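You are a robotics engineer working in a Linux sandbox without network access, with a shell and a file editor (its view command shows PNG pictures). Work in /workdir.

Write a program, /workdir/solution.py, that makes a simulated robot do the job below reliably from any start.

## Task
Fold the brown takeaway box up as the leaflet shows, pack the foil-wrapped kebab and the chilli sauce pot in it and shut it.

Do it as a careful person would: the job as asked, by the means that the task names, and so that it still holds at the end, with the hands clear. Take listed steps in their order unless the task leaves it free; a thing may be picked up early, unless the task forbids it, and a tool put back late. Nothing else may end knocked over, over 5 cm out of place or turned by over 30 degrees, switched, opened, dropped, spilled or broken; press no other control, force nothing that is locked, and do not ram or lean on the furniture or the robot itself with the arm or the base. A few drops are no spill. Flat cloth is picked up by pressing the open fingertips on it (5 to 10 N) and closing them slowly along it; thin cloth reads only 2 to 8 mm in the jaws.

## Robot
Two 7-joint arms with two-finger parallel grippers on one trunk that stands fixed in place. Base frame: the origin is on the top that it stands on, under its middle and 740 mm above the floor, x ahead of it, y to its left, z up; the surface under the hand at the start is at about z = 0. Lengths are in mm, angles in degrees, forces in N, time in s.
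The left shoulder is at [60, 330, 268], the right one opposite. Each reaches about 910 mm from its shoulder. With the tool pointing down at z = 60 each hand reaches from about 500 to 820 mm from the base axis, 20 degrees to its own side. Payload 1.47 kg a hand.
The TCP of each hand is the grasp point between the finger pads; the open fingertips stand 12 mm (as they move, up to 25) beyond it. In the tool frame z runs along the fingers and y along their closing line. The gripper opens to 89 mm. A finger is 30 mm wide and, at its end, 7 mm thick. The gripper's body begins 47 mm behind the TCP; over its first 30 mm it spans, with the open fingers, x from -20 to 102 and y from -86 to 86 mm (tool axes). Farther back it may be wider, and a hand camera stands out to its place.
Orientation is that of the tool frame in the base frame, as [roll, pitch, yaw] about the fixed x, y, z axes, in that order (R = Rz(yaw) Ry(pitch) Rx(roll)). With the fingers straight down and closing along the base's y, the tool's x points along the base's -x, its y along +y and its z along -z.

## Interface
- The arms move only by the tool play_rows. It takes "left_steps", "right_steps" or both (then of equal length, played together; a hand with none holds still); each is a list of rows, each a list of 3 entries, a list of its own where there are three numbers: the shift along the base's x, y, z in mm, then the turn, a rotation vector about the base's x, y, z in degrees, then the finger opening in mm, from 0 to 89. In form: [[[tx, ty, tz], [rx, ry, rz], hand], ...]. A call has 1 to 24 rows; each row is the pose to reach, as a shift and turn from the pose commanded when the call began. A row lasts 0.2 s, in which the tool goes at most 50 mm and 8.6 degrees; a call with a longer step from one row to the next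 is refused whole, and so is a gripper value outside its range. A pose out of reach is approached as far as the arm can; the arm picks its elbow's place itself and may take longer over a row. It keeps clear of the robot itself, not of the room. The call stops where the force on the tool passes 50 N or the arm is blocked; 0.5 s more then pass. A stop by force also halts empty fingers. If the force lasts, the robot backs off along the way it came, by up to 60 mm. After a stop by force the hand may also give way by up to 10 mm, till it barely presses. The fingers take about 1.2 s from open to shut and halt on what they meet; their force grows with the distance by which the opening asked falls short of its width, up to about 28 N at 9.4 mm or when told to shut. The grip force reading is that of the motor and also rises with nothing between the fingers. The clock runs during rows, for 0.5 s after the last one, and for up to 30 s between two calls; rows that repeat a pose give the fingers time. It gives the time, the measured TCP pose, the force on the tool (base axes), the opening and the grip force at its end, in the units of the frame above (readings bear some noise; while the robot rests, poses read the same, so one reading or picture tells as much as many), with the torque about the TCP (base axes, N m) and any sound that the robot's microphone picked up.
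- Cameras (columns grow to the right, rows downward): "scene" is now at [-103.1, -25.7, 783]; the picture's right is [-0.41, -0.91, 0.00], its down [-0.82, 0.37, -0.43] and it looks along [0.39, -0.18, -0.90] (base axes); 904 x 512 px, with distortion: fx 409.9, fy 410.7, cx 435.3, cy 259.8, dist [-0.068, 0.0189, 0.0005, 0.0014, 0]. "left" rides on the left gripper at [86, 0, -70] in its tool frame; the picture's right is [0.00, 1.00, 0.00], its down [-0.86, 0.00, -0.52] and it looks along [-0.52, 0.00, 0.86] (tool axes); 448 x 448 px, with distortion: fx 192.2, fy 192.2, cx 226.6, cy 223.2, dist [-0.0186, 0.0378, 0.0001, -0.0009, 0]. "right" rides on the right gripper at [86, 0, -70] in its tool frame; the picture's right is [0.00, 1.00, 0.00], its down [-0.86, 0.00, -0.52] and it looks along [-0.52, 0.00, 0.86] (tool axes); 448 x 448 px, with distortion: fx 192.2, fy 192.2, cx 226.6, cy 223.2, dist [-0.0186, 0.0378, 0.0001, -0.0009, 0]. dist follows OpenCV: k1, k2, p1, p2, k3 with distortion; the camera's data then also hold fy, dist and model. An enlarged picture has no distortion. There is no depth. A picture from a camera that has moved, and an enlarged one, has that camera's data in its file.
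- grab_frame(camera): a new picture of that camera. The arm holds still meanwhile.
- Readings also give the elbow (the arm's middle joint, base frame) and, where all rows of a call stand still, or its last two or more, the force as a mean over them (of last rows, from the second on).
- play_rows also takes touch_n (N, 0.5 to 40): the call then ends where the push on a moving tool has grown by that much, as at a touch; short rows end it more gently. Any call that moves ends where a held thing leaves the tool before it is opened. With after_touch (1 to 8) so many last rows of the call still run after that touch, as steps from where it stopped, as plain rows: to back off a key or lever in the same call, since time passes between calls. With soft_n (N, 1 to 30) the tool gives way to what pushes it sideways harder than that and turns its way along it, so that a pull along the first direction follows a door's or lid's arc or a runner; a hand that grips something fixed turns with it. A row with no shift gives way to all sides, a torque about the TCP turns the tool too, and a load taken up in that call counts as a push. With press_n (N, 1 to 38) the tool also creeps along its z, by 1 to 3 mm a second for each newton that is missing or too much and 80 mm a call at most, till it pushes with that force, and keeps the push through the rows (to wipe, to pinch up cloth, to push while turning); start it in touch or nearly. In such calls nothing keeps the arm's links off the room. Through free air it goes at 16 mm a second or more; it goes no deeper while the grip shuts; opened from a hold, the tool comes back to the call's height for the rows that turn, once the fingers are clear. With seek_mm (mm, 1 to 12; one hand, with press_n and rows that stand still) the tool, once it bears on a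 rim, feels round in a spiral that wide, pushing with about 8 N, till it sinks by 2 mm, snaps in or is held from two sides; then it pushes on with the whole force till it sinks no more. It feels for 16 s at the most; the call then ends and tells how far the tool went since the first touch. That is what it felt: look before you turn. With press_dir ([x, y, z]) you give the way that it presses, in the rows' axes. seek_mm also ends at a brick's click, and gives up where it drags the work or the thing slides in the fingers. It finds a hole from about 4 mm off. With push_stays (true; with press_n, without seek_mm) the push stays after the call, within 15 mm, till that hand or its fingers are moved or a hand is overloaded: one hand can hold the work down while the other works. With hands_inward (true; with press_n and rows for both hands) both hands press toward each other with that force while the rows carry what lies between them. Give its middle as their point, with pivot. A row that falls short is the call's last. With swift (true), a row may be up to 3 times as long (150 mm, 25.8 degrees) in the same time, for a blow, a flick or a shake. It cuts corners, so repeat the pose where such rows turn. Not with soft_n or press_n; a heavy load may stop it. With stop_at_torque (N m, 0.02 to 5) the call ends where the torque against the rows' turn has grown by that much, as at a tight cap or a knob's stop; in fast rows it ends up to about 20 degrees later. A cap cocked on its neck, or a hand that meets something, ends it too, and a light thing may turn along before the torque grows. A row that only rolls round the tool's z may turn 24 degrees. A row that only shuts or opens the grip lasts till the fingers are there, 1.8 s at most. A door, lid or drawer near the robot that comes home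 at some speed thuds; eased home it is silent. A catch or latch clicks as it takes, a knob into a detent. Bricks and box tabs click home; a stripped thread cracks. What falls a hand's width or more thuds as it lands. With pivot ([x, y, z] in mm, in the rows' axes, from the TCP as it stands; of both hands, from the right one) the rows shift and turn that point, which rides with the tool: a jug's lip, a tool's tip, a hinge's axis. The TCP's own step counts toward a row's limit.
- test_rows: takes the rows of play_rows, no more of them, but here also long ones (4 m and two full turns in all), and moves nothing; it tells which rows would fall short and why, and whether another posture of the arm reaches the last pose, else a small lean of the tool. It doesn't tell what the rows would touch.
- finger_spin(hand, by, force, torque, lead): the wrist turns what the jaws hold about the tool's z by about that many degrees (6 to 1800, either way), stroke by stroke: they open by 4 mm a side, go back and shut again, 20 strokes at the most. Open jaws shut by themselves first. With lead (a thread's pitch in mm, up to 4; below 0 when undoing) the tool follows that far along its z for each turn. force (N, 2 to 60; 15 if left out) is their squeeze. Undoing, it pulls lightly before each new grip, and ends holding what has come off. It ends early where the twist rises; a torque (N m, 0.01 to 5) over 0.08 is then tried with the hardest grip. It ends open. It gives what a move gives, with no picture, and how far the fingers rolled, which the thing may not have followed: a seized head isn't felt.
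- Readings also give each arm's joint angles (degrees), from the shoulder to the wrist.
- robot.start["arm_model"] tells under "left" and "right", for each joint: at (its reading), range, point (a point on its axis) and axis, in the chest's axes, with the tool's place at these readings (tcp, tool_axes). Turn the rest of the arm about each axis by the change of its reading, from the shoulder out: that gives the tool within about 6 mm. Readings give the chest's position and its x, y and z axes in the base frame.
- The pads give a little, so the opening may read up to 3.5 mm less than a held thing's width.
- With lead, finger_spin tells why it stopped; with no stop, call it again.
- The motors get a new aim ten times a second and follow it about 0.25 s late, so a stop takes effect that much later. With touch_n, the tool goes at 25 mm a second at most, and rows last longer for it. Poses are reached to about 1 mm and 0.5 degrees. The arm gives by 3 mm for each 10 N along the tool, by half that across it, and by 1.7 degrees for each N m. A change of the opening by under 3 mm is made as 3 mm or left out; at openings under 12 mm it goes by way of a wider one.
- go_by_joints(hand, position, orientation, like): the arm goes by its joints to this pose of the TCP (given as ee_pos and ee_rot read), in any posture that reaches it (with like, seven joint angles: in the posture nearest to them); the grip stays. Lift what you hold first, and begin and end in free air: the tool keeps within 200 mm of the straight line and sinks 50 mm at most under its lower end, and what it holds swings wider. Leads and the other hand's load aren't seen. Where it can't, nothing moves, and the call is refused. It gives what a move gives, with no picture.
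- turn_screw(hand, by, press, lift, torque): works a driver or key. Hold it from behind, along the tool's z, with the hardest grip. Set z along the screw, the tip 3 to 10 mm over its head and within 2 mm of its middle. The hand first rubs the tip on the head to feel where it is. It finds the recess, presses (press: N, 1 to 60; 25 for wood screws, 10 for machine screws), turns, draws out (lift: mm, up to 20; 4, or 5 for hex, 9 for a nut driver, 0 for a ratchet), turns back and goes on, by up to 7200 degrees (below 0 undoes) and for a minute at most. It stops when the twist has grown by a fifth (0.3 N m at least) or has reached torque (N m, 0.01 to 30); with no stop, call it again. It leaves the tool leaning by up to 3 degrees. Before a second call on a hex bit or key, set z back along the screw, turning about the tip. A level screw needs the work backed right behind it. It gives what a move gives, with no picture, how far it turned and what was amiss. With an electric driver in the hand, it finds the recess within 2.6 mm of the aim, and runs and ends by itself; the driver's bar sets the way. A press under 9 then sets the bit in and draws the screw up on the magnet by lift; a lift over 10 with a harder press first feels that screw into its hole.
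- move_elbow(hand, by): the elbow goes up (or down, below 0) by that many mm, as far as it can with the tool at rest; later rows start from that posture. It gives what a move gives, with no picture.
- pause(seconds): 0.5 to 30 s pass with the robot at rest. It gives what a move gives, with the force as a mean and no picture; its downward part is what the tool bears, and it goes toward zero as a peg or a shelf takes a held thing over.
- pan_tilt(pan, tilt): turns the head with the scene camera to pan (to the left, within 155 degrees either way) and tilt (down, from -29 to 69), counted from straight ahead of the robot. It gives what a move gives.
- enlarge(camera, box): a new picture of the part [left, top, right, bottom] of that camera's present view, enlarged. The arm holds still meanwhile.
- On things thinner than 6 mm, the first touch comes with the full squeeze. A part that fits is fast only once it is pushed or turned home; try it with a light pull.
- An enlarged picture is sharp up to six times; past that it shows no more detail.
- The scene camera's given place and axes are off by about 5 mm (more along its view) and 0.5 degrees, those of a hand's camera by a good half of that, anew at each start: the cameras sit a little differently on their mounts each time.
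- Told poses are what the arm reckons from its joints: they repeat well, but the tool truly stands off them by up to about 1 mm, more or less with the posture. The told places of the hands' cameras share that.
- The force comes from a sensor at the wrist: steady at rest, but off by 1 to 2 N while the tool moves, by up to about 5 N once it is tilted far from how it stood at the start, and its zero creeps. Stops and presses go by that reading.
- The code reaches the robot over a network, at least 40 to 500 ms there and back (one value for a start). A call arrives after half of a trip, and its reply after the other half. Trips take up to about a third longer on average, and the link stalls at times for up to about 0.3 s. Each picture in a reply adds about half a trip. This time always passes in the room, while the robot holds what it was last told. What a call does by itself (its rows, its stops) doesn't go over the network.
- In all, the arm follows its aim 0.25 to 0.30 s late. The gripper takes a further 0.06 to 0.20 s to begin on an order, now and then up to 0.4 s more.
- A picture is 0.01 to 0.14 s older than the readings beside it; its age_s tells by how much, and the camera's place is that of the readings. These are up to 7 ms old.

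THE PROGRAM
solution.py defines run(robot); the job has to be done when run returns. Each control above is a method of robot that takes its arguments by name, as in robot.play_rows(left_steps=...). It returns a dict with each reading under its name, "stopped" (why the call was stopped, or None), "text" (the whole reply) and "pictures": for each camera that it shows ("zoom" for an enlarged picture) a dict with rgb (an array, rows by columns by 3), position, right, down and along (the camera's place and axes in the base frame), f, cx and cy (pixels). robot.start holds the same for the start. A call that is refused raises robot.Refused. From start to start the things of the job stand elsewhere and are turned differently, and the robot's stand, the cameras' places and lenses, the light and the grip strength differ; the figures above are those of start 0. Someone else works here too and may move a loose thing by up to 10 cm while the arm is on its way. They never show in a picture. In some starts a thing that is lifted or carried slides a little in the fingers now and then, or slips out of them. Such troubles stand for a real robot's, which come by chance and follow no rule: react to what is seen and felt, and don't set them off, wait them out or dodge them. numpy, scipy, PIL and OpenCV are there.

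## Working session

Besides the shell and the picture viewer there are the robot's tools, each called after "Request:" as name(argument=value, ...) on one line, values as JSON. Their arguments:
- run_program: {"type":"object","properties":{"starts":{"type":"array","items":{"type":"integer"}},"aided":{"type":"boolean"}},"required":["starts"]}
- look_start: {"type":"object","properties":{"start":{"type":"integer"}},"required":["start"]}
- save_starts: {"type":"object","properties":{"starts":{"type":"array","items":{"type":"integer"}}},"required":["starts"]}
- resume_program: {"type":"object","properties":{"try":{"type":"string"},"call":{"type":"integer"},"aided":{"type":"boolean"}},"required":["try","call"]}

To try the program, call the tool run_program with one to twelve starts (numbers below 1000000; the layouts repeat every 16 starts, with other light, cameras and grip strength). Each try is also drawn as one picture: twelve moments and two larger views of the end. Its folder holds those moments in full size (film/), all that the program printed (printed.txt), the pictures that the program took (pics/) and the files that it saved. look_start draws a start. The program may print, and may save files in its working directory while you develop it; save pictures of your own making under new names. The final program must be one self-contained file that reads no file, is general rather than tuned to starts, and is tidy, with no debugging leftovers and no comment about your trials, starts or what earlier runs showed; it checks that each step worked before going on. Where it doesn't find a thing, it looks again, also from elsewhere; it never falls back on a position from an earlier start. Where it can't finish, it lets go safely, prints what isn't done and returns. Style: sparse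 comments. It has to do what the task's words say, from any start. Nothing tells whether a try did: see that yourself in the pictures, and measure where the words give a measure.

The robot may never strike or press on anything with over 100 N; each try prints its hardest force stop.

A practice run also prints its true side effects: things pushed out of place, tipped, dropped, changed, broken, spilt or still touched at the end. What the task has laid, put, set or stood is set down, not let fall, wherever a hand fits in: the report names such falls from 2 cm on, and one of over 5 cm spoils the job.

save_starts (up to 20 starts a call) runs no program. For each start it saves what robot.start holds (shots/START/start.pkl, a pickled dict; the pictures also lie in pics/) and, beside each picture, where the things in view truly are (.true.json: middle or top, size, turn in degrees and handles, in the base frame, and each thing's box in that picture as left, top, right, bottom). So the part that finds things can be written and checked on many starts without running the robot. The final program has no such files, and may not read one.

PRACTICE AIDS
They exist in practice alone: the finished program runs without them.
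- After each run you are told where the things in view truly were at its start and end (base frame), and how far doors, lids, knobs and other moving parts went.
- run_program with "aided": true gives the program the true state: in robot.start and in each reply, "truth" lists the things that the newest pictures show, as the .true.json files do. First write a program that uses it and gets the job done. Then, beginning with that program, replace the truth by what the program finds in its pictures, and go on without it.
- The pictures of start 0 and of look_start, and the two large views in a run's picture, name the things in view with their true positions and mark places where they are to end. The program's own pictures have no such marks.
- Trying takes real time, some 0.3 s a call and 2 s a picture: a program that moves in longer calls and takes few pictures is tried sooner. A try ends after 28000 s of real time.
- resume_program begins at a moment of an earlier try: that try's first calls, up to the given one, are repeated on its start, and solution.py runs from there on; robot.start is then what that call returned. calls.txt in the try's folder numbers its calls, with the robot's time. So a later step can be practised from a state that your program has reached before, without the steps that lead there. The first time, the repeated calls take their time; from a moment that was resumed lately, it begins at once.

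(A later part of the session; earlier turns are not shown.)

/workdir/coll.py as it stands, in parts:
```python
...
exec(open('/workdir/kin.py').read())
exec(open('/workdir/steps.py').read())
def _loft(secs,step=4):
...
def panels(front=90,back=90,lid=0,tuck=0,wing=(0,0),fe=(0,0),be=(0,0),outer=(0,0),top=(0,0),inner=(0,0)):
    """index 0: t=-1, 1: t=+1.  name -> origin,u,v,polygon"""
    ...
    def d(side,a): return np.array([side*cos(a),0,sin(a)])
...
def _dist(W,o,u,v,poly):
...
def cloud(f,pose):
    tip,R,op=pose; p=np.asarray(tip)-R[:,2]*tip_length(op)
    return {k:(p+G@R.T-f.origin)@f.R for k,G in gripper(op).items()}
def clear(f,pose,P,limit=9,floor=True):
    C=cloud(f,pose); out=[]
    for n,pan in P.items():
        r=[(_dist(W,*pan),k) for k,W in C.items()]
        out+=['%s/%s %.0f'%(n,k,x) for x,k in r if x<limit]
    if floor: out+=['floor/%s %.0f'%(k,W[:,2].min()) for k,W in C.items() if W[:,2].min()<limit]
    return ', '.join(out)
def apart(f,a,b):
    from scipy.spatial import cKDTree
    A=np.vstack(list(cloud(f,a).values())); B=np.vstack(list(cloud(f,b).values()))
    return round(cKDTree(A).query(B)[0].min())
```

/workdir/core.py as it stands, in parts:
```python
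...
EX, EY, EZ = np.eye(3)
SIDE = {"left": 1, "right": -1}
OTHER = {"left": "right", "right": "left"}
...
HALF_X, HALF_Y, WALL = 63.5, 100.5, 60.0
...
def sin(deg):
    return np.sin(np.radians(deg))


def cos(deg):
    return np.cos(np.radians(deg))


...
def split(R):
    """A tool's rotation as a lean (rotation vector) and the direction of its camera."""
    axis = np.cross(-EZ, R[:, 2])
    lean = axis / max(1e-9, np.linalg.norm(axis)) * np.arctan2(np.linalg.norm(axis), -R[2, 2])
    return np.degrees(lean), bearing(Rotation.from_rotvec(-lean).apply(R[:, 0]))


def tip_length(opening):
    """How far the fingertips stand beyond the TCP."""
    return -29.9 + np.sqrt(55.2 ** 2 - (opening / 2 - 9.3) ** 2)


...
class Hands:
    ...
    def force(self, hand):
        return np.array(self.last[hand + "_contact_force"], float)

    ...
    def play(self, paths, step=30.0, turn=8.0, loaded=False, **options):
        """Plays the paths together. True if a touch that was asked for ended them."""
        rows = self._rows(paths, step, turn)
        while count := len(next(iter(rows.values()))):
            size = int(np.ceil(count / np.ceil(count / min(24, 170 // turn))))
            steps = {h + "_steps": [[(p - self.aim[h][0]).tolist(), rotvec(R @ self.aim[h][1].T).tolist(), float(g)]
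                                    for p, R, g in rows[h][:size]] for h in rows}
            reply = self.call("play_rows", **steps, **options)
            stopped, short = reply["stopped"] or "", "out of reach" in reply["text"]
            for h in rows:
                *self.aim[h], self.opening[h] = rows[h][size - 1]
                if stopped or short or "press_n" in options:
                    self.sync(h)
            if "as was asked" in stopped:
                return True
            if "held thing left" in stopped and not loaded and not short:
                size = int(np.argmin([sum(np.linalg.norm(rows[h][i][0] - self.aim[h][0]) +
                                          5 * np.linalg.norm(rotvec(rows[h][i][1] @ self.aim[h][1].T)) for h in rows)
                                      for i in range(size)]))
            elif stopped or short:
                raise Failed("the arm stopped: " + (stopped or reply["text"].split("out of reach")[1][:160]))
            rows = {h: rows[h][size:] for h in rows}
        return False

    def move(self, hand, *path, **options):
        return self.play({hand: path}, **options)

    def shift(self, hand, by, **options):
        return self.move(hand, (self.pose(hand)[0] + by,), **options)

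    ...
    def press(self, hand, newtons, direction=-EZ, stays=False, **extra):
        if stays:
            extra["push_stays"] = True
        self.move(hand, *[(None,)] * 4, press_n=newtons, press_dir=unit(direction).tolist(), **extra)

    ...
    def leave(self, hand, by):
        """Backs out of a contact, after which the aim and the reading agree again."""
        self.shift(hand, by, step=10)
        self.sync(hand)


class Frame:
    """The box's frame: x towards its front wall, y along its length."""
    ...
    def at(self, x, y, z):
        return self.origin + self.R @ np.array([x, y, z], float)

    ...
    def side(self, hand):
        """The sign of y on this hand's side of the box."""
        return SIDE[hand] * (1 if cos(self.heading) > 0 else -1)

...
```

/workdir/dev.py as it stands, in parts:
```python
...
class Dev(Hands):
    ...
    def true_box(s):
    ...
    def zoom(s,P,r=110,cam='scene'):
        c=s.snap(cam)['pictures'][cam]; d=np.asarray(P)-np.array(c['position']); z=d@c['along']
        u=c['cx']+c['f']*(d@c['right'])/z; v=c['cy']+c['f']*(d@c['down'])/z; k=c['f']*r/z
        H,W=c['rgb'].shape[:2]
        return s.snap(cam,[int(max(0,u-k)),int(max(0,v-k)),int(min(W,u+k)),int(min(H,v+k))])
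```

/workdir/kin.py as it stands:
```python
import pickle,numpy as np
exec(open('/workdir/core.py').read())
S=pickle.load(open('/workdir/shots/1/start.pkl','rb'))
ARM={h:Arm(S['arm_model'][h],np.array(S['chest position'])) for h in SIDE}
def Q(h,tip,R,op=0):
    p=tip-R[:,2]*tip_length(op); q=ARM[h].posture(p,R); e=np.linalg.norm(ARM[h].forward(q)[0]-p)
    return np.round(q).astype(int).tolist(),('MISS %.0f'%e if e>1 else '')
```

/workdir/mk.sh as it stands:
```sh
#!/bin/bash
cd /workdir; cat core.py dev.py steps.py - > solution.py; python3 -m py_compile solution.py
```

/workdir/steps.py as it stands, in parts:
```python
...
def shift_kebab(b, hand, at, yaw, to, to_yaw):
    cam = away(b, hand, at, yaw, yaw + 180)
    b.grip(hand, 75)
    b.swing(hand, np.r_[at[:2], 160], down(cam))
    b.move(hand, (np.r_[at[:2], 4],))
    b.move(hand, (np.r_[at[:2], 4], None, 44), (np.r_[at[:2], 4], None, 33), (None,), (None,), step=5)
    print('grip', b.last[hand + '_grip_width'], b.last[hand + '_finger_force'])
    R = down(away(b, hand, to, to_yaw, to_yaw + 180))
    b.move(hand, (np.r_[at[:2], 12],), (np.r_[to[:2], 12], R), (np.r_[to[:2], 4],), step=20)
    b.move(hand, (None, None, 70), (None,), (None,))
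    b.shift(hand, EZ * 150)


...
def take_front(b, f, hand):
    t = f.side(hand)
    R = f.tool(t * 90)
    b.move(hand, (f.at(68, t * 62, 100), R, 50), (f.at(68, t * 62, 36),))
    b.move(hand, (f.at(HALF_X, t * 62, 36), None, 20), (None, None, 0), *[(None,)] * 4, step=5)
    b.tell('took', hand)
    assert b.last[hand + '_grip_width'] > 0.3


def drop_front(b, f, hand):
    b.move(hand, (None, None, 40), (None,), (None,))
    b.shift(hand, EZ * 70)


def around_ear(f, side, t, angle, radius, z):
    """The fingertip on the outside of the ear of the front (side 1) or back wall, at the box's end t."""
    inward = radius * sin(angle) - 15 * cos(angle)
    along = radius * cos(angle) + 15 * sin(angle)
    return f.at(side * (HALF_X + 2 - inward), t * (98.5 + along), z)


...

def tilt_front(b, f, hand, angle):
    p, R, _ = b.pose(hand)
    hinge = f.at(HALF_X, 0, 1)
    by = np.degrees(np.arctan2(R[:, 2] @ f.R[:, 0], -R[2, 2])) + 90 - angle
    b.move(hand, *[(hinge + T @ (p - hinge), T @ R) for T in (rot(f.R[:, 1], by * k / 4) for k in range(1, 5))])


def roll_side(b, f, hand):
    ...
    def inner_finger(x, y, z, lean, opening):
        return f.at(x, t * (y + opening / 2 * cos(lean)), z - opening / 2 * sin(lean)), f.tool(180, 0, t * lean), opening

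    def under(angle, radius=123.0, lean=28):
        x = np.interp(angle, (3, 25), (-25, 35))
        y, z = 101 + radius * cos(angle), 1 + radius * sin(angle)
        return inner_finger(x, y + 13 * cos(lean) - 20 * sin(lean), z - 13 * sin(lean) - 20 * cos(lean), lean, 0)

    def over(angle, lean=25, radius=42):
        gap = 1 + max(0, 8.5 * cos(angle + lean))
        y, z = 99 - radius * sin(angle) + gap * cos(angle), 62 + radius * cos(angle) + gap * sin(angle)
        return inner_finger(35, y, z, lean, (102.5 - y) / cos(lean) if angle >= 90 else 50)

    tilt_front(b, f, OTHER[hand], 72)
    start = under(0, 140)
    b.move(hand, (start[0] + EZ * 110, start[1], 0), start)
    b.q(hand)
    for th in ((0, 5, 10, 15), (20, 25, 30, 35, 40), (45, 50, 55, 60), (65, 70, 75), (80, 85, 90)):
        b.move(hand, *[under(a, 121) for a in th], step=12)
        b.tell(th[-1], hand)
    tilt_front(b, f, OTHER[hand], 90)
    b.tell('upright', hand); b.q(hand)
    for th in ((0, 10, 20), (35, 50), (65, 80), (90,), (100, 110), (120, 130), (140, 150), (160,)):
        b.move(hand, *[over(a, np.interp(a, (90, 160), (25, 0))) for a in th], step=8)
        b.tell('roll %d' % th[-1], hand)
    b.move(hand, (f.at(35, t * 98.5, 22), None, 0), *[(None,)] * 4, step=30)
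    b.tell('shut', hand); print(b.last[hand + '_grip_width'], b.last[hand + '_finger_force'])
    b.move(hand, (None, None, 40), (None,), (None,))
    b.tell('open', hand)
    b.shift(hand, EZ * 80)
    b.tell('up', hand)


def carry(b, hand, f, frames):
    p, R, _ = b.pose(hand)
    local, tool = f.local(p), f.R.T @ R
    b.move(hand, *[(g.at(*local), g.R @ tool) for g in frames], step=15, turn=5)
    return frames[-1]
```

```bash
cd /workdir && cat > /tmp/a.py <<'EOF'
exec(open('/workdir/coll.py').read())
def ear_pose(f,side,t,a,r,z,R):
    n=f.R@np.array([side*cos(a),t*sin(a),0])
    gap=15*abs(n@R[:,0])+7*abs(n@R[:,1])+1
    return f.at(side*(HALF_X-r*sin(a)),t*(98.5+r*cos(a)),z)+gap*n,R,0
for hand,f in (('left',Frame(345,-30,165)),('left',Frame(295,-75,165)),('right',Frame(345,30,195))):
  t=f.side(hand); i=(t+1)//2
  holder=(f.at(63.5,-t*62,36),f.tool(-t*90),0)
  for name,tool in (('camout',lambda a:f.tool(t*np.interp(a,(20,60,110),(90,55,25)),np.interp(a,(20,90),(0,8)),t*np.interp(a,(60,150),(28,12)))),):
    print(hand,name)
    for a in (-25,0,15,30,45,60,75,90,105,120,140,156):
        pose=ear_pose(f,-1,t,a,46,16,tool(a))
        be=[0,0]; be[i]=a
        P=panels(be=be,fe=(-10,-10))
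        print(a,Q(hand,*pose),apart(f,pose,holder),clear(f,pose,{k:v for k,v in P.items() if k[:2]=='be'},3,False),'|',clear(f,pose,{k:v for k,v in P.items() if k[:2] not in ('be','ou','in')},16,False))
EOF
python3 /tmp/a.py
```

```text
left camout
-25 ([22, 21, 0, 127, 48, 39, 57], '') 210 be-/pad -7, be-/rib -20, be-/link -5 | 
0 ([21, 18, 0, 132, 49, 38, 55], '') 210 be-/pad 0, be-/rib -15, be-/link -1 | 
15 ([21, 16, 0, 134, 50, 38, 54], '') 208 be-/pad 1, be-/rib -13, be-/link -0 | 
30 ([22, 14, 0, 137, 52, 36, 61], '') 203 be-/pad 1, be-/rib -1, be-/link 1 | 
45 ([24, 12, 0, 140, 56, 33, 71], '') 189 be-/pad 1, be-/rib 0, be-/link 3 | 
60 ([26, 10, 0, 143, 61, 31, 81], '') 172 be-/pad 1, be-/rib 1 | 
75 ([30, 9, 0, 145, 63, 26, 92], '') 155 be-/pad 1, be-/rib 2 | 
90 ([35, 8, 0, 147, 64, 21, 103], '') 138 be-/pad 1 | 
105 ([38, 8, 0, 147, 59, 18, 120], '') 123 be-/pad 1 | 
120 ([41, 8, 0, 147, 52, 15, 132], '') 108 be-/pad 1 | 
140 ([43, 10, 0, 146, 38, 14, 147], '') 89 be-/pad 0 | fe-/cam 14
156 ([43, 11, 0, 143, 29, 14, 156], '') 79 be-/pad 0 | back/link 12, lid/link 14, lid/body 11, tuck/body 14, fe-/cam 11, wing-/link 9, wing-/body 9
left camout
-25 ([31, 17, 0, 133, 54, 34, 59], '') 210 be-/pad -7, be-/rib -20, be-/link -5 | 
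0 ([31, 14, 0, 138, 56, 33, 57], '') 210 be-/pad 0, be-/rib -15, be-/link -1 | 
15 ([31, 13, 0, 139, 57, 33, 56], '') 208 be-/pad 1, be-/rib -13, be-/link -0 | 
30 ([32, 11, 0, 142, 60, 31, 63], '') 203 be-/pad 1, be-/rib -1, be-/link 1 | 
45 ([35, 9, 0, 145, 65, 28, 73], '') 189 be-/pad 1, be-/rib 0, be-/link 3 | 
60 ([37, 8, 0, 147, 70, 25, 83], '') 172 be-/pad 1, be-/rib 1 | 
75 ([42, 7, 0, 149, 71, 20, 94], '') 155 be-/pad 1, be-/rib 2 | 
90 ([47, 6, 0, 149, 72, 16, 106], '') 138 be-/pad 1 | 
105 ([50, 7, 0, 149, 65, 13, 125], '') 123 be-/pad 1 | 
120 ([52, 8, 0, 149, 54, 11, 140], '') 108 be-/pad 1 | 
140 ([53, 9, 0, 148, 35, 10, 159], '') 89 be-/pad 0 | fe-/cam 14
156 ([53, 11, 0, 145, 24, 11, 169], '') 79 be-/pad 0 | back/link 12, lid/link 14, lid/body 11, tuck/body 14, fe-/cam 11, wing-/link 9, wing-/body 9
right camout
-25 ([22, 21, 0, 127, 48, 39, 57], '') 210 be+/pad -7, be+/rib -20, be+/link -5 | 
0 ([21, 18, 0, 132, 49, 38, 55], '') 210 be+/pad 0, be+/rib -15, be+/link -1 | 
15 ([21, 16, 0, 134, 50, 38, 54], '') 208 be+/pad 1, be+/rib -13, be+/link -0 | 
30 ([22, 14, 0, 137, 52, 36, 61], '') 203 be+/pad 1, be+/rib -1, be+/link 1 | 
45 ([24, 12, 0, 140, 56, 33, 71], '') 189 be+/pad 1, be+/rib 0, be+/link 3 | 
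60 ([26, 10, 0, 143, 61, 31, 81], '') 172 be+/pad 1, be+/rib 1 | 
75 ([30, 9, 0, 145, 63, 26, 92], '') 155 be+/pad 1, be+/rib 2 | 
90 ([35, 8, 0, 147, 64, 21, 103], '') 138 be+/pad 1 | 
105 ([38, 8, 0, 147, 59, 18, 120], '') 123 be+/pad 1 | 
120 ([41, 8, 0, 147, 52, 15, 132], '') 108 be+/pad 1 | 
140 ([43, 10, 0, 146, 38, 14, 147], '') 89 be+/pad 0 | fe+/cam 14
156 ([43, 11, 0, 143, 29, 14, 156], '') 79 be+/pad 0 | back/link 12, lid/link 14, lid/body 11, tuck/body 14, fe+/cam 11, wing+/link 9, wing+/body 9
```

```bash
cd /workdir && python3 - <<'EOF'
s=open('/tmp/a.py').read()
s=s.replace("np.interp(a,(20,60,110),(90,55,25)),np.interp(a,(20,90),(0,8))","np.interp(a,(0,110),(130,25)),np.interp(a,(0,90),(-4,8))").replace("('left',Frame(345,-30,165)),('left',Frame(295,-75,165)),('right',Frame(345,30,195))","('left',Frame(295,-75,165)),").replace("(-25,0,15","(-30,-10,0,15")
open('/tmp/a.py','w').write(s)
EOF
python3 /tmp/a.py
```

```text
left camout
-30 ([30, 19, 0, 129, 49, 39, 24], '') 211 be-/pad -22, be-/rib -15, be-/link -3 | 
-10 ([29, 18, 0, 132, 49, 39, 23], '') 214 be-/pad 0, be-/rib -10, be-/link -1 | 
0 ([29, 17, 0, 133, 50, 38, 22], '') 214 be-/pad 1, be-/rib -0, be-/link 0 | 
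15 ([30, 14, 0, 137, 53, 35, 33], '') 211 be-/pad 1, be-/rib 2, be-/link 2 | 
30 ([31, 12, 0, 141, 57, 32, 44], '') 206 be-/pad 1, be-/rib 3 | 
45 ([34, 10, 0, 144, 63, 29, 55], '') 198 be-/pad 1 | 
60 ([37, 8, 0, 147, 68, 26, 66], '') 185 be-/pad 1 | 
75 ([42, 7, 0, 149, 70, 21, 82], '') 163 be-/pad 1 | 
90 ([47, 6, 0, 149, 72, 16, 99], '') 141 be-/pad 1 | 
105 ([50, 7, 0, 149, 65, 13, 123], '') 123 be-/pad 1 | 
120 ([52, 8, 0, 149, 54, 11, 140], '') 108 be-/pad 1 | 
140 ([53, 9, 0, 148, 35, 10, 159], '') 89 be-/pad 0 | fe-/cam 14
156 ([53, 11, 0, 145, 24, 11, 169], '') 79 be-/pad 0 | back/link 12, lid/link 14, lid/body 11, tuck/body 14, fe-/cam 11, wing-/link 9, wing-/body 9
```

```bash
cd /workdir && cat >> coll.py <<'EOF'
class Dry(Hands):
    """plays rows without physics; reports the least clearance per call"""
    def __init__(s,f,P,names=('lid','wing','tuck'),limit=12):
        class R: start=S
        super().__init__(R); s.f=f; s.P=P; s.names=names; s.limit=limit; s.last=dict(S); s.n=0; s.quiet=False
        for h in SIDE: s.last[h+'_grip_width']=2; s.last[h+'_contact_force']=[0,0,0]
    def put(s,h,tip,R,op):
        s.opening[h]=op; s.aim[h]=(np.asarray(tip,float)-R[:,2]*tip_length(op),R)
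    def measured(s,h): return s.aim[h] if hasattr(s,'aim') else super().measured(h)
    def tell(s,*a): print('--',a[0])
    def q(s,h): pass
    def swing(s,h,tip,R): s.put(h,tip,R,s.opening[h])
    def touch(s,h,by,*a,**k): s.shift(h,np.asarray(by)*.6); return True
    def call(s,name,**k):
        if name=='play_rows':
            worst={}; n=len(k.get('left_steps') or k.get('right_steps')); qs={}
            for i in range(n):
                now={h:s.pose(h) for h in SIDE}
                for h in SIDE:
                    if h+'_steps' in k:
                        t,r,g=k[h+'_steps'][i]; R=Rotation.from_rotvec(np.radians(r)).as_matrix()@s.aim[h][1]
                        assert np.linalg.norm(np.array(t)-(k[h+'_steps'][i-1][0] if i else 0))<=50
                        now[h]=(s.aim[h][0]+t+R[:,2]*tip_length(g),R,g); C=cloud(s.f,now[h])
                        qs.setdefault(h,[]).append(Q(h,*now[h])[0])
                        for part,W in C.items():
                            if part not in('pad','rib'): worst[h[0]+':floor/'+part]=min(worst.get(h[0]+':floor/'+part,99),W[:,2].min())
                            for nm,pan in s.P.items():
                                if nm.startswith(s.names):
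                                    key=h[0]+':'+nm+'/'+part; worst[key]=min(worst.get(key,99),_dist(W,*pan))
                if np.linalg.norm(now['left'][0]-now['right'][0])<330: worst['hands']=min(worst.get('hands',99),apart(s.f,now['left'],now['right'])-15)
            s.n+=1
            txt=' '.join('%s J1 %d..%d J4<%d J5 %d..%d J6>%d J7 %d..%d'%(h[0],q[:,0].min(),q[:,0].max(),q[:,3].max(),q[:,4].min(),q[:,4].max(),q[:,5].min(),q[:,6].min(),q[:,6].max()) for h,q in ((h,np.array(v)) for h,v in qs.items()))
            print(s.n,txt,'|',', '.join('%s %.0f'%x for x in worst.items() if x[1]<s.limit))
        return dict(stopped=None,text='')
EOF
python3 - <<'EOF'
s=open('/workdir/steps.py').read()
i=s.index('def around_ear'); j=s.index('def tilt_front')
s=s[:i]+'''def ear_pose(f, side, t, angle, radius, z, R):
    """The fingertips on the outside of the ear of the front (side 1) or back wall, at the box's end t."""
    normal = f.R @ [side * cos(angle), t * sin(angle), 0]
    gap = 1 + 15 * abs(normal @ R[:, 0]) + 7 * abs(normal @ R[:, 1])
    return f.at(side * (HALF_X - radius * sin(angle)), t * (98.5 + radius * cos(angle)), z) + gap * normal, R, 0


def fold_ears(b, f, hand):
    t = f.side(hand)

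    def back(angle, radius=46, z=15):
        return ear_pose(f, -1, t, angle, radius, z, f.tool(t * np.interp(angle, (-10, 110), (140, 25)),
                        np.interp(angle, (0, 90), (-4, 8)), t * np.interp(angle, (60, 150), (28, 12))))

    def front(angle, radius=44, z=13):
        return ear_pose(f, 1, t, angle, radius, z, f.tool(180 + t * np.clip(angle, 0, 130)))

    b.move(hand, (f.at(20, t * 225, 100), f.tool(t * 100, 0, t * 20), 0), (f.at(-100, t * 205, 40), back(-30)[1]), back(-30))
    b.move(hand, *[back(a) for a in range(-15, 151, 15)], back(156), step=10)
    b.call("pause", seconds=12)
    b.tell('back ear', hand)
    b.move(hand, back(135), back(110), back(80), (f.at(10, t * 140, 30),), (f.at(85, t * 150, 85), f.tool(t * 90)), step=15)
    b.tell('ear', hand)
    b.move(hand, front(-30, 44, 85), front(-30))
    b.move(hand, *[front(a) for a in range(-15, 136, 15)], front(150), step=10)
    b.call("pause", seconds=12)
    b.tell('front ear', hand)
    b.move(hand, front(125), front(100), front(70), front(60, 60, 90), step=15)
    b.tell('ear', hand)


'''+s[j:]
s=s.replace("x = np.interp(angle, (3, 25), (-25, 35))","x = np.interp(angle, (3, 25), (-25, 43))").replace("inner_finger(35, y, z","inner_finger(43, y, z").replace("f.at(35, t * 98.5, 22)","f.at(43, t * 98.5, 22)")
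open('/workdir/steps.py','w').write(s)
EOF
cat > /tmp/a.py <<'EOF'
exec(open('/workdir/coll.py').read())
f=Frame(345,-30,165); b=Dry(f,panels())
b.put('right',f.at(63.5,62,36),f.tool(90),0)
b.put('left',f.at(68,-90,110),f.tool(-90),40)
fold_ears(b,f,'left')
roll_side(b,f,'left')
EOF
python3 /tmp/a.py
```

```text
1 l J1 12..40 J4<153 J5 5..43 J6>43 J7 9..109 | 
2 l J1 20..25 J4<142 J5 43..60 J6>31 J7 11..64 | 
3 l J1 27..43 J4<147 J5 29..64 J6>14 J7 69..156 | l:wing-/link 9, l:lid/body 11, l:wing-/body 9
-- back ear
4 l J1 29..43 J4<160 J5 0..63 J6>14 J7 85..149 | 
-- ear
5 l J1 39..44 J4<163 J5 0..0 J6>24 J7 29..107 | 
6 l J1 37..42 J4<162 J5 0..0 J6>24 J7 -37..27 | 
7 l J1 38..46 J4<150 J5 0..0 J6>26 J7 -101..-44 | hands -2
-- front ear
8 l J1 36..45 J4<150 J5 0..0 J6>26 J7 -98..-39 | hands 4
-- ear
9 r J1 53..60 J4<160 J5 -38..-9 J6>27 J7 -172..177 | 
10 l J1 5..33 J4<147 J5 4..49 J6>38 J7 -51..-36 | l:floor/link -5, l:lid/cam 2, l:tuck/cam 1, l:wing-/cam -3
11 l J1 9..11 J4<147 J5 49..51 J6>37 J7 -50..-47 | l:floor/link -5
-- 15
12 l J1 11..13 J4<155 J5 44..49 J6>39 J7 -47..-38 | 
-- 40
13 l J1 14..19 J4<155 J5 43..44 J6>43 J7 -36..-30 | 
-- 60
14 l J1 20..24 J4<155 J5 43..43 J6>43 J7 -28..-24 | 
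-- 75
15 l J1 26..30 J4<154 J5 43..44 J6>41 J7 -23..-20 | l:wing-/cam 5
-- 90
16 r J1 51..57 J4<160 J5 -29..0 J6>27 J7 -172..177 | 
-- upright
17 l J1 27..30 J4<154 J5 39..43 J6>39 J7 -20..-17 | l:wing-/cam 4
-- roll 20
18 l J1 31..34 J4<154 J5 41..43 J6>35 J7 -17..-16 | l:wing-/cam 1
-- roll 50
19 l J1 35..37 J4<153 J5 45..49 J6>31 J7 -20..-17 | l:lid/cam 6, l:wing-/cam -22
-- roll 80
20 l J1 37..37 J4<153 J5 50..50 J6>30 J7 -22..-22 | l:lid/cam 6, l:wing-/cam -27
-- roll 90
21 l J1 39..41 J4<153 J5 38..45 J6>27 J7 -15..-8 | l:lid/cam 2, l:wing-/cam -27
-- roll 110
22 l J1 42..42 J4<152 J5 23..31 J6>25 J7 -1..7 | l:lid/cam -7, l:wing-/cam -26
-- roll 130
23 l J1 43..43 J4<151 J5 7..15 J6>26 J7 15..22 | l:lid/cam -16, l:wing-/cam -27
-- roll 150
24 l J1 44..44 J4<149 J5 0..0 J6>29 J7 29..29 | l:lid/cam -20, l:wing-/cam -21
-- roll 160
25 l J1 43..43 J4<150 J5 0..0 J6>28 J7 28..28 | l:lid/cam -15, l:wing-/cam -25
-- shut
2 0.1
26 l J1 43..43 J4<150 J5 0..0 J6>28 J7 28..28 | l:lid/cam -15, l:wing-/cam -25
-- open
27 l J1 43..43 J4<149 J5 0..0 J6>33 J7 28..28 | l:lid/cam -14, l:tuck/cam -11, l:wing-/cam -20
-- up
```

```bash
cd /workdir && python3 - <<'EOF'
s=open('/workdir/steps.py').read()
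s=s.replace("(-25, 43))","(-25, 38))").replace("inner_finger(43, y, z","inner_finger(38, y, z").replace("f.at(43, t * 98.5, 22)","f.at(38, t * 98.5, 22)").replace("f.tool(180, 0, t * lean)","f.tool(180, 8, t * lean)")
s=s.replace("t * 62, 100","t * 70, 100").replace("t * 62, 36","t * 70, 36")
s=s.replace("""    tilt_front(b, f, OTHER[hand], 72)
""","").replace("""    tilt_front(b, f, OTHER[hand], 90)
""","")
s=s.replace("b.move(hand, (start[0] + EZ * 110, start[1], 0), start)\n    b.q(hand)","b.move(hand, (f.at(50, t * 250, 110), start[1], 0), (start[0] + EZ * 50,), start)")
open('/workdir/steps.py','w').write(s)
EOF
./mk.sh <<'EOF'
def run(robot):
    b=Dev(robot); f=b.true_box(); L='left'; R='right'
    b.opening[L]=0; b.opening[R]=88
    f=carry(b,L,f,[Frame(345,30,195)])
    fold_ears(b,f,R)
    f=carry(b,L,f,[Frame(345,0,180)])
    take_front(b,f,R)
    drop_front(b,f,L)
    b.shift(L,np.array([0,60,0.]))
    f=carry(b,R,f,[Frame(345,-30,165)])
    fold_ears(b,f,L)
    b.tell('end',R)
    b.skip=('right',)
    roll_side(b,f,L)
    b.zoom(f.at(0,-60,30),150)
EOF
```

```text
(no output)
```

Request:
resume_program(try="034_start1", call=60, aided=true)

```text
start 1: the program ran to its end; ended at 327 s after 49 calls; force stops 0; side effects: tk box front is still touched; picture: runs/035_start1/film.png
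truly, at the start (base frame, mm): brown takeaway box middle [207.0, 136.0, 1.0], turned 91.0 degrees; foil-wrapped kebab middle [280.0, -190.0, 15.0], turned 116.0 degrees; brown takeaway box inside top [203.0, 136.0, 2.0], turned 91.0 degrees; chilli sauce pot middle [213.0, 473.0, 14.0], turned -95.0 degrees; pickle pot middle [85.0, 490.0, 14.0], turned 90.0 degrees; brown takeaway box left front ear middle [302.0, 12.0, 1.0], turned to -0.0 degrees (shut 90.0, open 0.0); brown takeaway box front wall middle [300.0, 139.0, 1.0], turned to 0.0 degrees (shut 90.0, open 0.0); brown takeaway box left outer wall middle [210.0, 6.0, 1.0], turned to 0.0 degrees (shut 90.0, open 0.0); brown takeaway box left wall top middle [211.0, -27.0, 1.0], turned to 0.0 degrees (shut 90.0, open 0.0); garlic sauce pot middle [285.0, 490.0, 14.0], turned 90.0 degrees; brown takeaway box left inner wall middle [212.0, -59.0, 1.0], turned to 0.0 degrees (shut 90.0, open 0.0); brown takeaway box right front ear middle [295.0, 266.0, 1.0], turned to -0.0 degrees (shut 90.0, open 0.0); brown takeaway box right outer wall middle [203.0, 267.0, 1.0], turned to 0.0 degrees (shut 90.0, open 0.0); brown takeaway box left back ear middle [118.0, 7.0, 1.0], turned to 0.0 degrees (shut 90.0, open 0.0); brown takeaway box back wall middle [113.0, 134.0, 1.0], turned to -0.0 degrees (shut 90.0, open 0.0); brown takeaway box right wall top middle [203.0, 300.0, 1.0], turned to 0.0 degrees (shut 90.0, open 0.0)
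truly, at the end (base frame, mm): brown takeaway box middle [346.0, -30.0, 1.0], turned -105.0 degrees; foil-wrapped kebab middle [292.0, -340.0, 15.0], turned -90.0 degrees; brown takeaway box inside top [350.0, -31.0, 2.0], turned -105.0 degrees; chilli sauce pot middle [213.0, 473.0, 14.0], turned -95.0 degrees; brown takeaway box right front ear middle [286.0, -116.0, 30.0], turned to 89.4 degrees (shut 90.0, open 0.0); brown takeaway box front wall middle [284.0, -14.0, 31.0], turned to 89.8 degrees (shut 90.0, open 0.0); brown takeaway box left wall top middle [372.0, 65.0, 61.0], turned to 80.9 degrees (shut 90.0, open 0.0); brown takeaway box left front ear middle [337.0, 74.0, 30.0], turned to 89.6 degrees (shut 90.0, open 0.0); brown takeaway box left inner wall middle [371.0, 62.0, 32.0], turned to 98.3 degrees (shut 90.0, open 0.0); brown takeaway box left outer wall middle [372.0, 67.0, 31.0], turned to 89.6 degrees (shut 90.0, open 0.0); brown takeaway box right outer wall middle [311.0, -157.0, 1.0], turned to 0.2 degrees (shut 90.0, open 0.0); brown takeaway box right back ear middle [356.0, -134.0, 31.0], turned to 91.3 degrees (shut 90.0, open 0.0); brown takeaway box left lid wing middle [445.0, 62.0, 125.0], turned to 0.1 degrees (shut 90.0, open 0.0); brown takeaway box left back ear middle [407.0, 55.0, 31.0], turned to 89.6 degrees (shut 90.0, open 0.0); brown takeaway box right wall top middle [303.0, -188.0, 1.0], turned to -0.0 degrees (shut 90.0, open 0.0); brown takeaway box back wall middle [409.0, -48.0, 31.0], turned to 85.9 degrees (shut 90.0, open 0.0)
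truly, parts that move: brown takeaway box left front ear turns from 90 (shut) to 0 (open) degrees: -0 at the start, -23.7 to 154.3 on the way, 89.6 at the end; brown takeaway box front wall turns from 90 (shut) to 0 (open) degrees: 0 at the start, 0 to 150.5 on the way, 89.8 at the end; brown takeaway box left outer wall turns from 90 (shut) to 0 (open) degrees: 0 at the start, 0 to 90.5 on the way, 89.6 at the end; brown takeaway box left wall top turns from 90 (shut) to 0 (open) degrees: 0 at the start, 0 to 101.5 on the way, 80.9 at the end; brown takeaway box left inner wall turns from 90 (shut) to 0 (open) degrees: 0 at the start, 0 to 108.3 on the way, 98.3 at the end; brown takeaway box right front ear turns from 90 (shut) to 0 (open) degrees: -0 at the start, -23.7 to 150.3 on the way, 89.4 at the end; brown takeaway box right outer wall turns from 90 (shut) to 0 (open) degrees: 0 at the start, -1.5 to 0.2 on the way, 0.2 at the end; brown takeaway box left back ear turns from 90 (shut) to 0 (open) degrees: 0 at the start, -23 to 151.8 on the way, 89.6 at the end
-195.2  | back=82 front=90 Lbackear=90 Lfrontear=92 Linner=8 Louter=53 Lwalltop=9 | l tip[39.7, -163.0, 82.5] f[-0.5, -1.1, 0.1]
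#34 75 box 346.0 -30.4 -195.0  | back=82 front=90 Lbackear=90 Lfrontear=92 Linner=7 Louter=70 Lwalltop=8 | l tip[39.0, -134.1, 93.8] f[-0.9, -1.4, 0.0]
#35 90 box 346.0 -30.4 -195.0  | back=82 front=90 Lbackear=90 Lfrontear=92 Linner=6 Louter=88 Lwalltop=6 | l tip[39.0, -102.9, 98.7] f[-0.5, -0.9, 0.5]
#35 upright box 346.0 -30.4 -195.0  | back=82 front=90 Lbackear=90 Lfrontear=92 Linner=6 Louter=88 Lwalltop=6 | l tip[39.0, -102.9, 98.7] f[-0.5, -0.9, 0.5]
   q left [36.1, -16.9, -2.7, 159.0, 50.3, 30.4, -24.2]
#36 roll 20 box 346.0 -31.0 -195.5  | back=82 front=90 Lbackear=90 Lfrontear=92 Linner=9 Louter=90 Lwalltop=11 | l tip[39.7, -114.0, 93.0] f[-0.4, -1.6, 0.3]
#37 roll 50 box 345.6 -30.6 -195.2  | back=82 front=90 Lbackear=91 Lfrontear=92 Linner=14 Louter=90 Lwalltop=38 | l tip[38.9, -91.2, 80.8] f[-0.6, -1.6, 0.9]
#38 roll 80 box 345.6 -30.4 -195.2  | back=82 front=90 Lbackear=94 Lfrontear=92 Linner=13 Louter=90 Lwalltop=68 | l tip[39.2, -80.3, 59.3] f[-0.9, -1.1, 1.3]
#39 roll 90 box 346.0 -30.4 -195.0  | back=83 front=90 Lbackear=94 Lfrontear=92 Linner=16 Louter=90 Lwalltop=75 | l tip[39.1, -79.8, 52.6] f[-0.6, -0.2, 1.7]
#40 roll 110 box 345.6 -30.4 -195.2  | back=84 front=90 Lbackear=94 Lfrontear=92 Linner=30 Louter=90 Lwalltop=81 | l tip[38.8, -79.9, 41.7] f[-1.3, 0.1, 1.4]
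#41 roll 130 box 346.0 -30.4 -195.0  | back=86 front=90 Lbackear=90 Lfrontear=92 Linner=33 Louter=90 Lwalltop=97 | l tip[39.0, -84.1, 32.4] f[-0.2, -0.5, 1.2]
#42 roll 150 box 345.6 -30.6 -195.2  | back=86 front=90 Lbackear=90 Lfrontear=92 Linner=52 Louter=90 Lwalltop=101 | l tip[38.6, -90.1, 26.0] f[-0.4, -2.0, 2.8]
   [43] stopped in row 1 (left hand): the held thing left the tool; the commanded pose is now the measured one
#44 roll 160 box 345.6 -30.4 -195.2  | back=86 front=90 Lbackear=90 Lfrontear=92 Linner=60 Louter=90 Lwalltop=102 | l tip[39.0, -92.8, 23.2] f[-0.2, -0.7, 2.3]
#45 shut box 346.0 -31.0 -195.5  | back=86 front=90 Lbackear=90 Lfrontear=90 Linner=108 Louter=90 Lwalltop=72 | l tip[39.3, -98.9, 23.5] f[-0.3, -1.6, 5.4]
6.4 28.3
#46 open box 345.8 -30.4 -195.2  | back=86 front=90 Lbackear=90 Lfrontear=90 Linner=99 Louter=90 Lwalltop=81 | l tip[39.5, -98.5, 21.8] f[-0.2, -0.3, 0.3]
#47 up box 345.6 -30.4 -195.2  | back=86 front=90 Lbackear=90 Lfrontear=90 Linner=98 Louter=90 Lwalltop=81 | l tip[39.8, -98.3, 102.2] f[-0.1, -0.2, 0.1]
```

```bash
cd /workdir && head -22 runs/035_start1/printed.txt | cut -c1-190; ls runs/035_start1/pics; cp steps.py tmp/steps_035.py
```

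```text
#5 back ear box 345.4 29.8 -165.4  | back=82 front=90 Lfrontear=-11 Rbackear=153 Rfrontear=-11 | r tip[-30.4, 63.1, 15.6] f[0.4, 0.2, -0.2]
#6 ear box 345.4 29.6 -165.2  | back=82 front=90 Lbackear=-10 Lfrontear=-11 Rbackear=92 Rfrontear=-11 | r tip[84.4, 150.5, 85.1] f[0.1, 0.2, 0.1]
#10 front ear box 345.2 29.2 -165.5  | back=82 front=90 Lfrontear=-11 Rbackear=92 Rfrontear=150 | r tip[25.8, 68.6, 13.7] f[-0.4, 0.4, 0.2]
#11 ear box 345.4 29.6 -165.2  | back=82 front=90 Lbackear=-10 Lfrontear=-11 Rbackear=92 Rfrontear=90 | r tip[19.1, 143.1, 90.7] f[0.2, 0.1, -0.4]
#15 took box 345.4 0.0 -180.2  | back=80 front=90 Lbackear=-10 Lfrontear=-11 Rbackear=92 Rfrontear=90 | r tip[63.4, 70.6, 36.4] f[0.5, -0.3, -0.2]
#23 back ear box 346.2 -30.4 -195.2  | back=83 front=90 Lbackear=152 Lfrontear=-10 Rbackear=92 Rfrontear=90 | l tip[-28.7, -63.1, 14.9] f[-0.1, -0.5, 0.5]
#24 ear box 346.0 -30.2 -195.0  | back=83 front=90 Lbackear=91 Lfrontear=-10 Rbackear=91 Rfrontear=90 | l tip[86.2, -149.5, 85.0] f[-0.3, -0.2, 0.2]
#28 front ear box 345.8 -30.4 -195.0  | back=83 front=90 Lbackear=91 Lfrontear=154 Rbackear=91 Rfrontear=90 | l tip[27.3, -69.1, 12.8] f[-0.6, -0.4, 0.4]
#29 ear box 346.0 -30.4 -195.0  | back=83 front=90 Lbackear=91 Lfrontear=92 Rbackear=91 Rfrontear=90 | l tip[20.7, -142.4, 90.2] f[-0.3, 0.0, 0.3]
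#29 end box 346.0 -30.4 -195.0  | back=83 front=90 Lbackear=91 Lfrontear=92 Rbackear=91 Rfrontear=90 | r tip[64.0, 70.2, 36.4] f[-0.2, 0.3, 0.0]
#31 15 box 345.4 -30.4 -195.2  | back=82 front=90 Lbackear=90 Lfrontear=92 Linner=7 Louter=10 Lwalltop=7 | l tip[10.2, -219.8, 9.0] f[-1.2, -2.0, 0.2]
#32 40 box 346.0 -30.2 -195.0  | back=82 front=90 Lbackear=90 Lfrontear=92 Linner=10 Louter=30 Lwalltop=11 | l tip[39.4, -195.3, 54.7] f[-0.8, -0.7, -0.1]
#33 60 box 345.8 -30.4 -195.2  | back=82 front=90 Lbackear=90 Lfrontear=92 Linner=8 Louter=53 Lwalltop=9 | l tip[39.7, -163.0, 82.5] f[-0.5, -1.1, 0.1]
#34 75 box 346.0 -30.4 -195.0  | back=82 front=90 Lbackear=90 Lfrontear=92 Linner=7 Louter=70 Lwalltop=8 | l tip[39.0, -134.1, 93.8] f[-0.9, -1.4, 0.0]
#35 90 box 346.0 -30.4 -195.0  | back=82 front=90 Lbackear=90 Lfrontear=92 Linner=6 Louter=88 Lwalltop=6 | l tip[39.0, -102.9, 98.7] f[-0.5, -0.9, 0.5]
#35 upright box 346.0 -30.4 -195.0  | back=82 front=90 Lbackear=90 Lfrontear=92 Linner=6 Louter=88 Lwalltop=6 | l tip[39.0, -102.9, 98.7] f[-0.5, -0.9, 0.5]
   q left [36.1, -16.9, -2.7, 159.0, 50.3, 30.4, -24.2]
#36 roll 20 box 346.0 -31.0 -195.5  | back=82 front=90 Lbackear=90 Lfrontear=92 Linner=9 Louter=90 Lwalltop=11 | l tip[39.7, -114.0, 93.0] f[-0.4, -1.6, 0.3]
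#37 roll 50 box 345.6 -30.6 -195.2  | back=82 front=90 Lbackear=91 Lfrontear=92 Linner=14 Louter=90 Lwalltop=38 | l tip[38.9, -91.2, 80.8] f[-0.6, -1.6, 0.9]
#38 roll 80 box 345.6 -30.4 -195.2  | back=82 front=90 Lbackear=94 Lfrontear=92 Linner=13 Louter=90 Lwalltop=68 | l tip[39.2, -80.3, 59.3] f[-0.9, -1.1, 1.3]
#39 roll 90 box 346.0 -30.4 -195.0  | back=83 front=90 Lbackear=94 Lfrontear=92 Linner=16 Louter=90 Lwalltop=75 | l tip[39.1, -79.8, 52.6] f[-0.6, -0.2, 1.7]
#40 roll 110 box 345.6 -30.4 -195.2  | back=84 front=90 Lbackear=94 Lfrontear=92 Linner=30 Louter=90 Lwalltop=81 | l tip[38.8, -79.9, 41.7] f[-1.3, 0.1, 1.4]
141_scene.json
141_scene.png
142_zoom.json
142_zoom.png
```

```bash
cd /workdir && cp runs/035_start1/pics/*zoom.png tmp/z.png; tail -3 runs/035_start1/calls.txt
```

```text
107 326.9 s play_rows
108 327.0 s grab_frame
109 327.2 s enlarge
```

View /workdir/tmp/z.png

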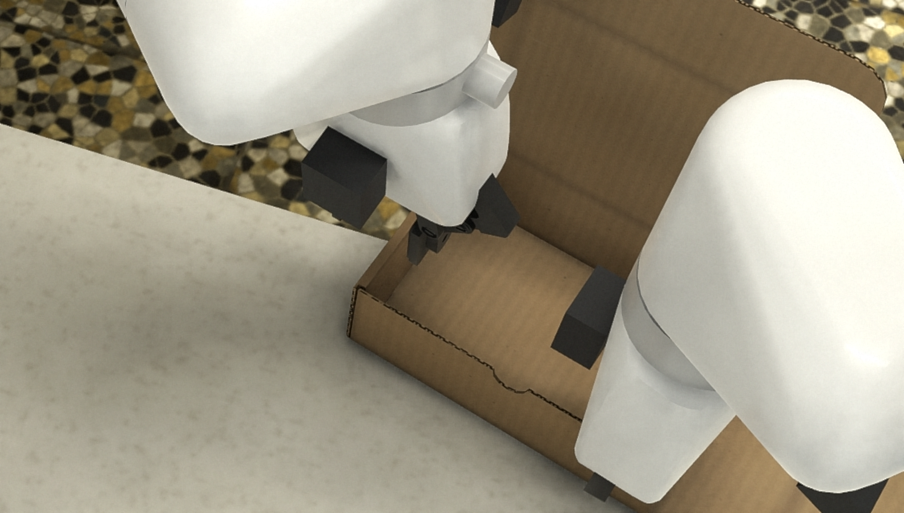

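```bash
cd /workdir && ./mk.sh <<'EOF'
def run(robot):
    b=Dev(robot); f=b.true_box(); hand='left'; R='right'; t=-1
    b.opening[R]=0; b.skip=('right',)
    print(list(robot.start.keys())); print(b.opening)
    b.opening[hand]=17
    b.move(hand, (f.at(38, t * 98.5, 22), None, 0), *[(None,)] * 4, step=30)
    print([l for l in b.last['text'].split('\n') if not l.startswith(('left_','right_'))], {k:v for k,v in b.last.items() if 'sound' in k})
    b.tell('shut', hand)
    b.move(hand, (None, None, 40), (None,), (None,))
    b.shift(hand, EZ * 80)
    b.tell('up', hand)
    b.move(hand,(f.at(30,t*97,80),f.tool(180,10),0))
    b.touch(hand,-EZ*25,3,1); b.tell('touch',hand)
    b.press(hand,10); b.tell('press',hand)
    print([l for l in b.last['text'].split('\n') if not l.startswith(('left_','right_'))])
    b.leave(hand,EZ*30); b.tell('left',hand)
    b.move(hand,(f.at(30,t*20,110),f.tool(t*90,0,0),80))
    b.zoom(f.at(30,t*96,0),50,'left')
EOF
```

```text
(no output)
```

Request:
resume_program(try="035_start1", call=104, aided=true)

```text
start 1: the program ran to its end; ended at 339 s after 11 calls; force stops 0; side effects: tk box front is still touched; picture: runs/036_start1/film.png
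truly, at the start (base frame, mm): brown takeaway box middle [207.0, 136.0, 1.0], turned 91.0 degrees; foil-wrapped kebab middle [280.0, -190.0, 15.0], turned 116.0 degrees; brown takeaway box inside top [203.0, 136.0, 2.0], turned 91.0 degrees; chilli sauce pot middle [213.0, 473.0, 14.0], turned -95.0 degrees; pickle pot middle [85.0, 490.0, 14.0], turned 90.0 degrees; brown takeaway box left front ear middle [302.0, 12.0, 1.0], turned to -0.0 degrees (shut 90.0, open 0.0); brown takeaway box front wall middle [300.0, 139.0, 1.0], turned to 0.0 degrees (shut 90.0, open 0.0); brown takeaway box left outer wall middle [210.0, 6.0, 1.0], turned to 0.0 degrees (shut 90.0, open 0.0); brown takeaway box left wall top middle [211.0, -27.0, 1.0], turned to 0.0 degrees (shut 90.0, open 0.0); garlic sauce pot middle [285.0, 490.0, 14.0], turned 90.0 degrees; brown takeaway box left inner wall middle [212.0, -59.0, 1.0], turned to 0.0 degrees (shut 90.0, open 0.0); brown takeaway box right front ear middle [295.0, 266.0, 1.0], turned to -0.0 degrees (shut 90.0, open 0.0); brown takeaway box right outer wall middle [203.0, 267.0, 1.0], turned to 0.0 degrees (shut 90.0, open 0.0); brown takeaway box left back ear middle [118.0, 7.0, 1.0], turned to 0.0 degrees (shut 90.0, open 0.0); brown takeaway box back wall middle [113.0, 134.0, 1.0], turned to -0.0 degrees (shut 90.0, open 0.0); brown takeaway box right wall top middle [203.0, 300.0, 1.0], turned to 0.0 degrees (shut 90.0, open 0.0)
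truly, at the end (base frame, mm): brown takeaway box middle [346.0, -30.0, 1.0], turned -105.0 degrees; foil-wrapped kebab middle [292.0, -340.0, 15.0], turned -90.0 degrees; brown takeaway box inside top [350.0, -31.0, 2.0], turned -105.0 degrees; chilli sauce pot middle [213.0, 473.0, 14.0], turned -95.0 degrees; brown takeaway box right front ear middle [286.0, -116.0, 30.0], turned to 89.4 degrees (shut 90.0, open 0.0); brown takeaway box front wall middle [284.0, -14.0, 31.0], turned to 89.8 degrees (shut 90.0, open 0.0); brown takeaway box lid middle [413.0, -49.0, 123.0], turned to 0.4 degrees (shut 90.0, open 0.0); brown takeaway box left wall top middle [372.0, 65.0, 61.0], turned to 88.6 degrees (shut 90.0, open 0.0); brown takeaway box right outer wall middle [312.0, -157.0, 1.0], turned to 0.2 degrees (shut 90.0, open 0.0); brown takeaway box right back ear middle [356.0, -134.0, 31.0], turned to 91.3 degrees (shut 90.0, open 0.0); brown takeaway box left front ear middle [338.0, 74.0, 30.0], turned to 89.6 degrees (shut 90.0, open 0.0); brown takeaway box left inner wall middle [371.0, 62.0, 32.0], turned to 90.7 degrees (shut 90.0, open 0.0); brown takeaway box left outer wall middle [372.0, 67.0, 31.0], turned to 89.5 degrees (shut 90.0, open 0.0); brown takeaway box right wall top middle [303.0, -188.0, 1.0], turned to -0.0 degrees (shut 90.0, open 0.0); brown takeaway box tuck flap middle [416.0, -49.0, 212.0], turned to 0.8 degrees (shut 90.0, open 0.0); brown takeaway box left lid wing middle [443.0, 63.0, 126.0], turned to 0.1 degrees (shut 90.0, open 0.0)
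truly, parts that move: brown takeaway box left front ear turns from 90 (shut) to 0 (open) degrees: -0 at the start, -10.6 to 154.3 on the way, 89.6 at the end; brown takeaway box front wall turns from 90 (shut) to 0 (open) degrees: 0 at the start, 0 to 90 on the way, 89.8 at the end; brown takeaway box left outer wall turns from 90 (shut) to 0 (open) degrees: 0 at the start, 0 to 90.5 on the way, 89.5 at the end; brown takeaway box left wall top turns from 90 (shut) to 0 (open) degrees: 0 at the start, 0 to 101.5 on the way, 88.6 at the end; brown takeaway box left inner wall turns from 90 (shut) to 0 (open) degrees: 0 at the start, 0 to 108.1 on the way, 90.7 at the end; brown takeaway box right front ear turns from 90 (shut) to 0 (open) degrees: -0 at the start, -10.6 to 150.3 on the way, 89.4 at the end; brown takeaway box right outer wall turns from 90 (shut) to 0 (open) degrees: 0 at the start, 0 to 0.2 on the way, 0.2 at the end; brown takeaway box left back ear turns from 90 (shut) to 0 (open) degrees: 0 at the start, -10 to 151.8 on the way, 89.5 at the end
['stopped', 'text', 'time_s', 'left_ee_pos', 'left_ee_rot', 'left_contact_force', 'left_wrist_torque', 'left_grip_width', 'left_finger_force', 'left_joint angles', 'left_elbow', 'right_ee_pos', 'right_ee_rot', 'right_contact_force', 'right_wrist_torque', 'right_grip_width', 'right_finger_force', 'right_joint angles', 'right_elbow', "left joints allow a turn about the tool's z of", 'chest position', 'chest axes', 'head pan, tilt', 'truth', 'pictures', 'arm_model']
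{'left': 19.0, 'right': 0}
['time_s: 323.5', "left joints allow a turn about the tool's z of: [210.0, -130.0]", 'chest position: [0.0, 0.0, 268.1]', 'chest axes: [[1.0, 0.0, 0.0001], [0.0, 1.0, 0.0], [-0.0001, 0.0, 1.0]]', 'head pan, tilt: [19.8, 63.1]'] {}
#1 shut box 346.2 -31.0 -195.5  | back=86 front=90 Lbackear=90 Lfrontear=90 Linner=108 Louter=90 Lwalltop=72 | l tip[39.1, -99.1, 23.3] f[0.2, -1.9, 5.8]
#3 up box 345.8 -30.4 -195.2  | back=86 front=90 Lbackear=90 Lfrontear=90 Linner=98 Louter=90 Lwalltop=81 | l tip[38.7, -98.8, 101.2] f[0.1, -0.3, 0.7]
#6 touch box 345.8 -30.4 -195.2  | front=90 Lbackear=90 Lfrontear=90 Linner=93 Louter=90 Lwalltop=86 | l tip[30.0, -97.0, 64.1] f[0.2, -0.6, 1.0]
   [7] heard: click, click
#7 press box 345.8 -30.4 -195.2  | front=90 Lbackear=90 Lfrontear=90 Linner=91 Louter=90 Lwalltop=89 | l tip[29.7, -96.0, 63.3] f[2.5, -1.2, 9.2]
['time_s: 334.4', "left joints allow a turn about the tool's z of: [220.0, -140.0]", 'chest position: [0.0, 0.0, 268.1]', 'chest axes: [[1.0, 0.0, 0.0001], [0.0, 1.0, 0.0], [-0.0001, 0.0, 1.0]]', 'head pan, tilt: [19.8, 63.1]', 'heard: click, click']
#8 left box 345.8 -30.4 -195.2  | front=90 Lbackear=90 Lfrontear=90 Linner=91 Louter=90 Lwalltop=89 | l tip[30.9, -97.2, 89.2] f[-0.1, -0.4, 0.2]
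```

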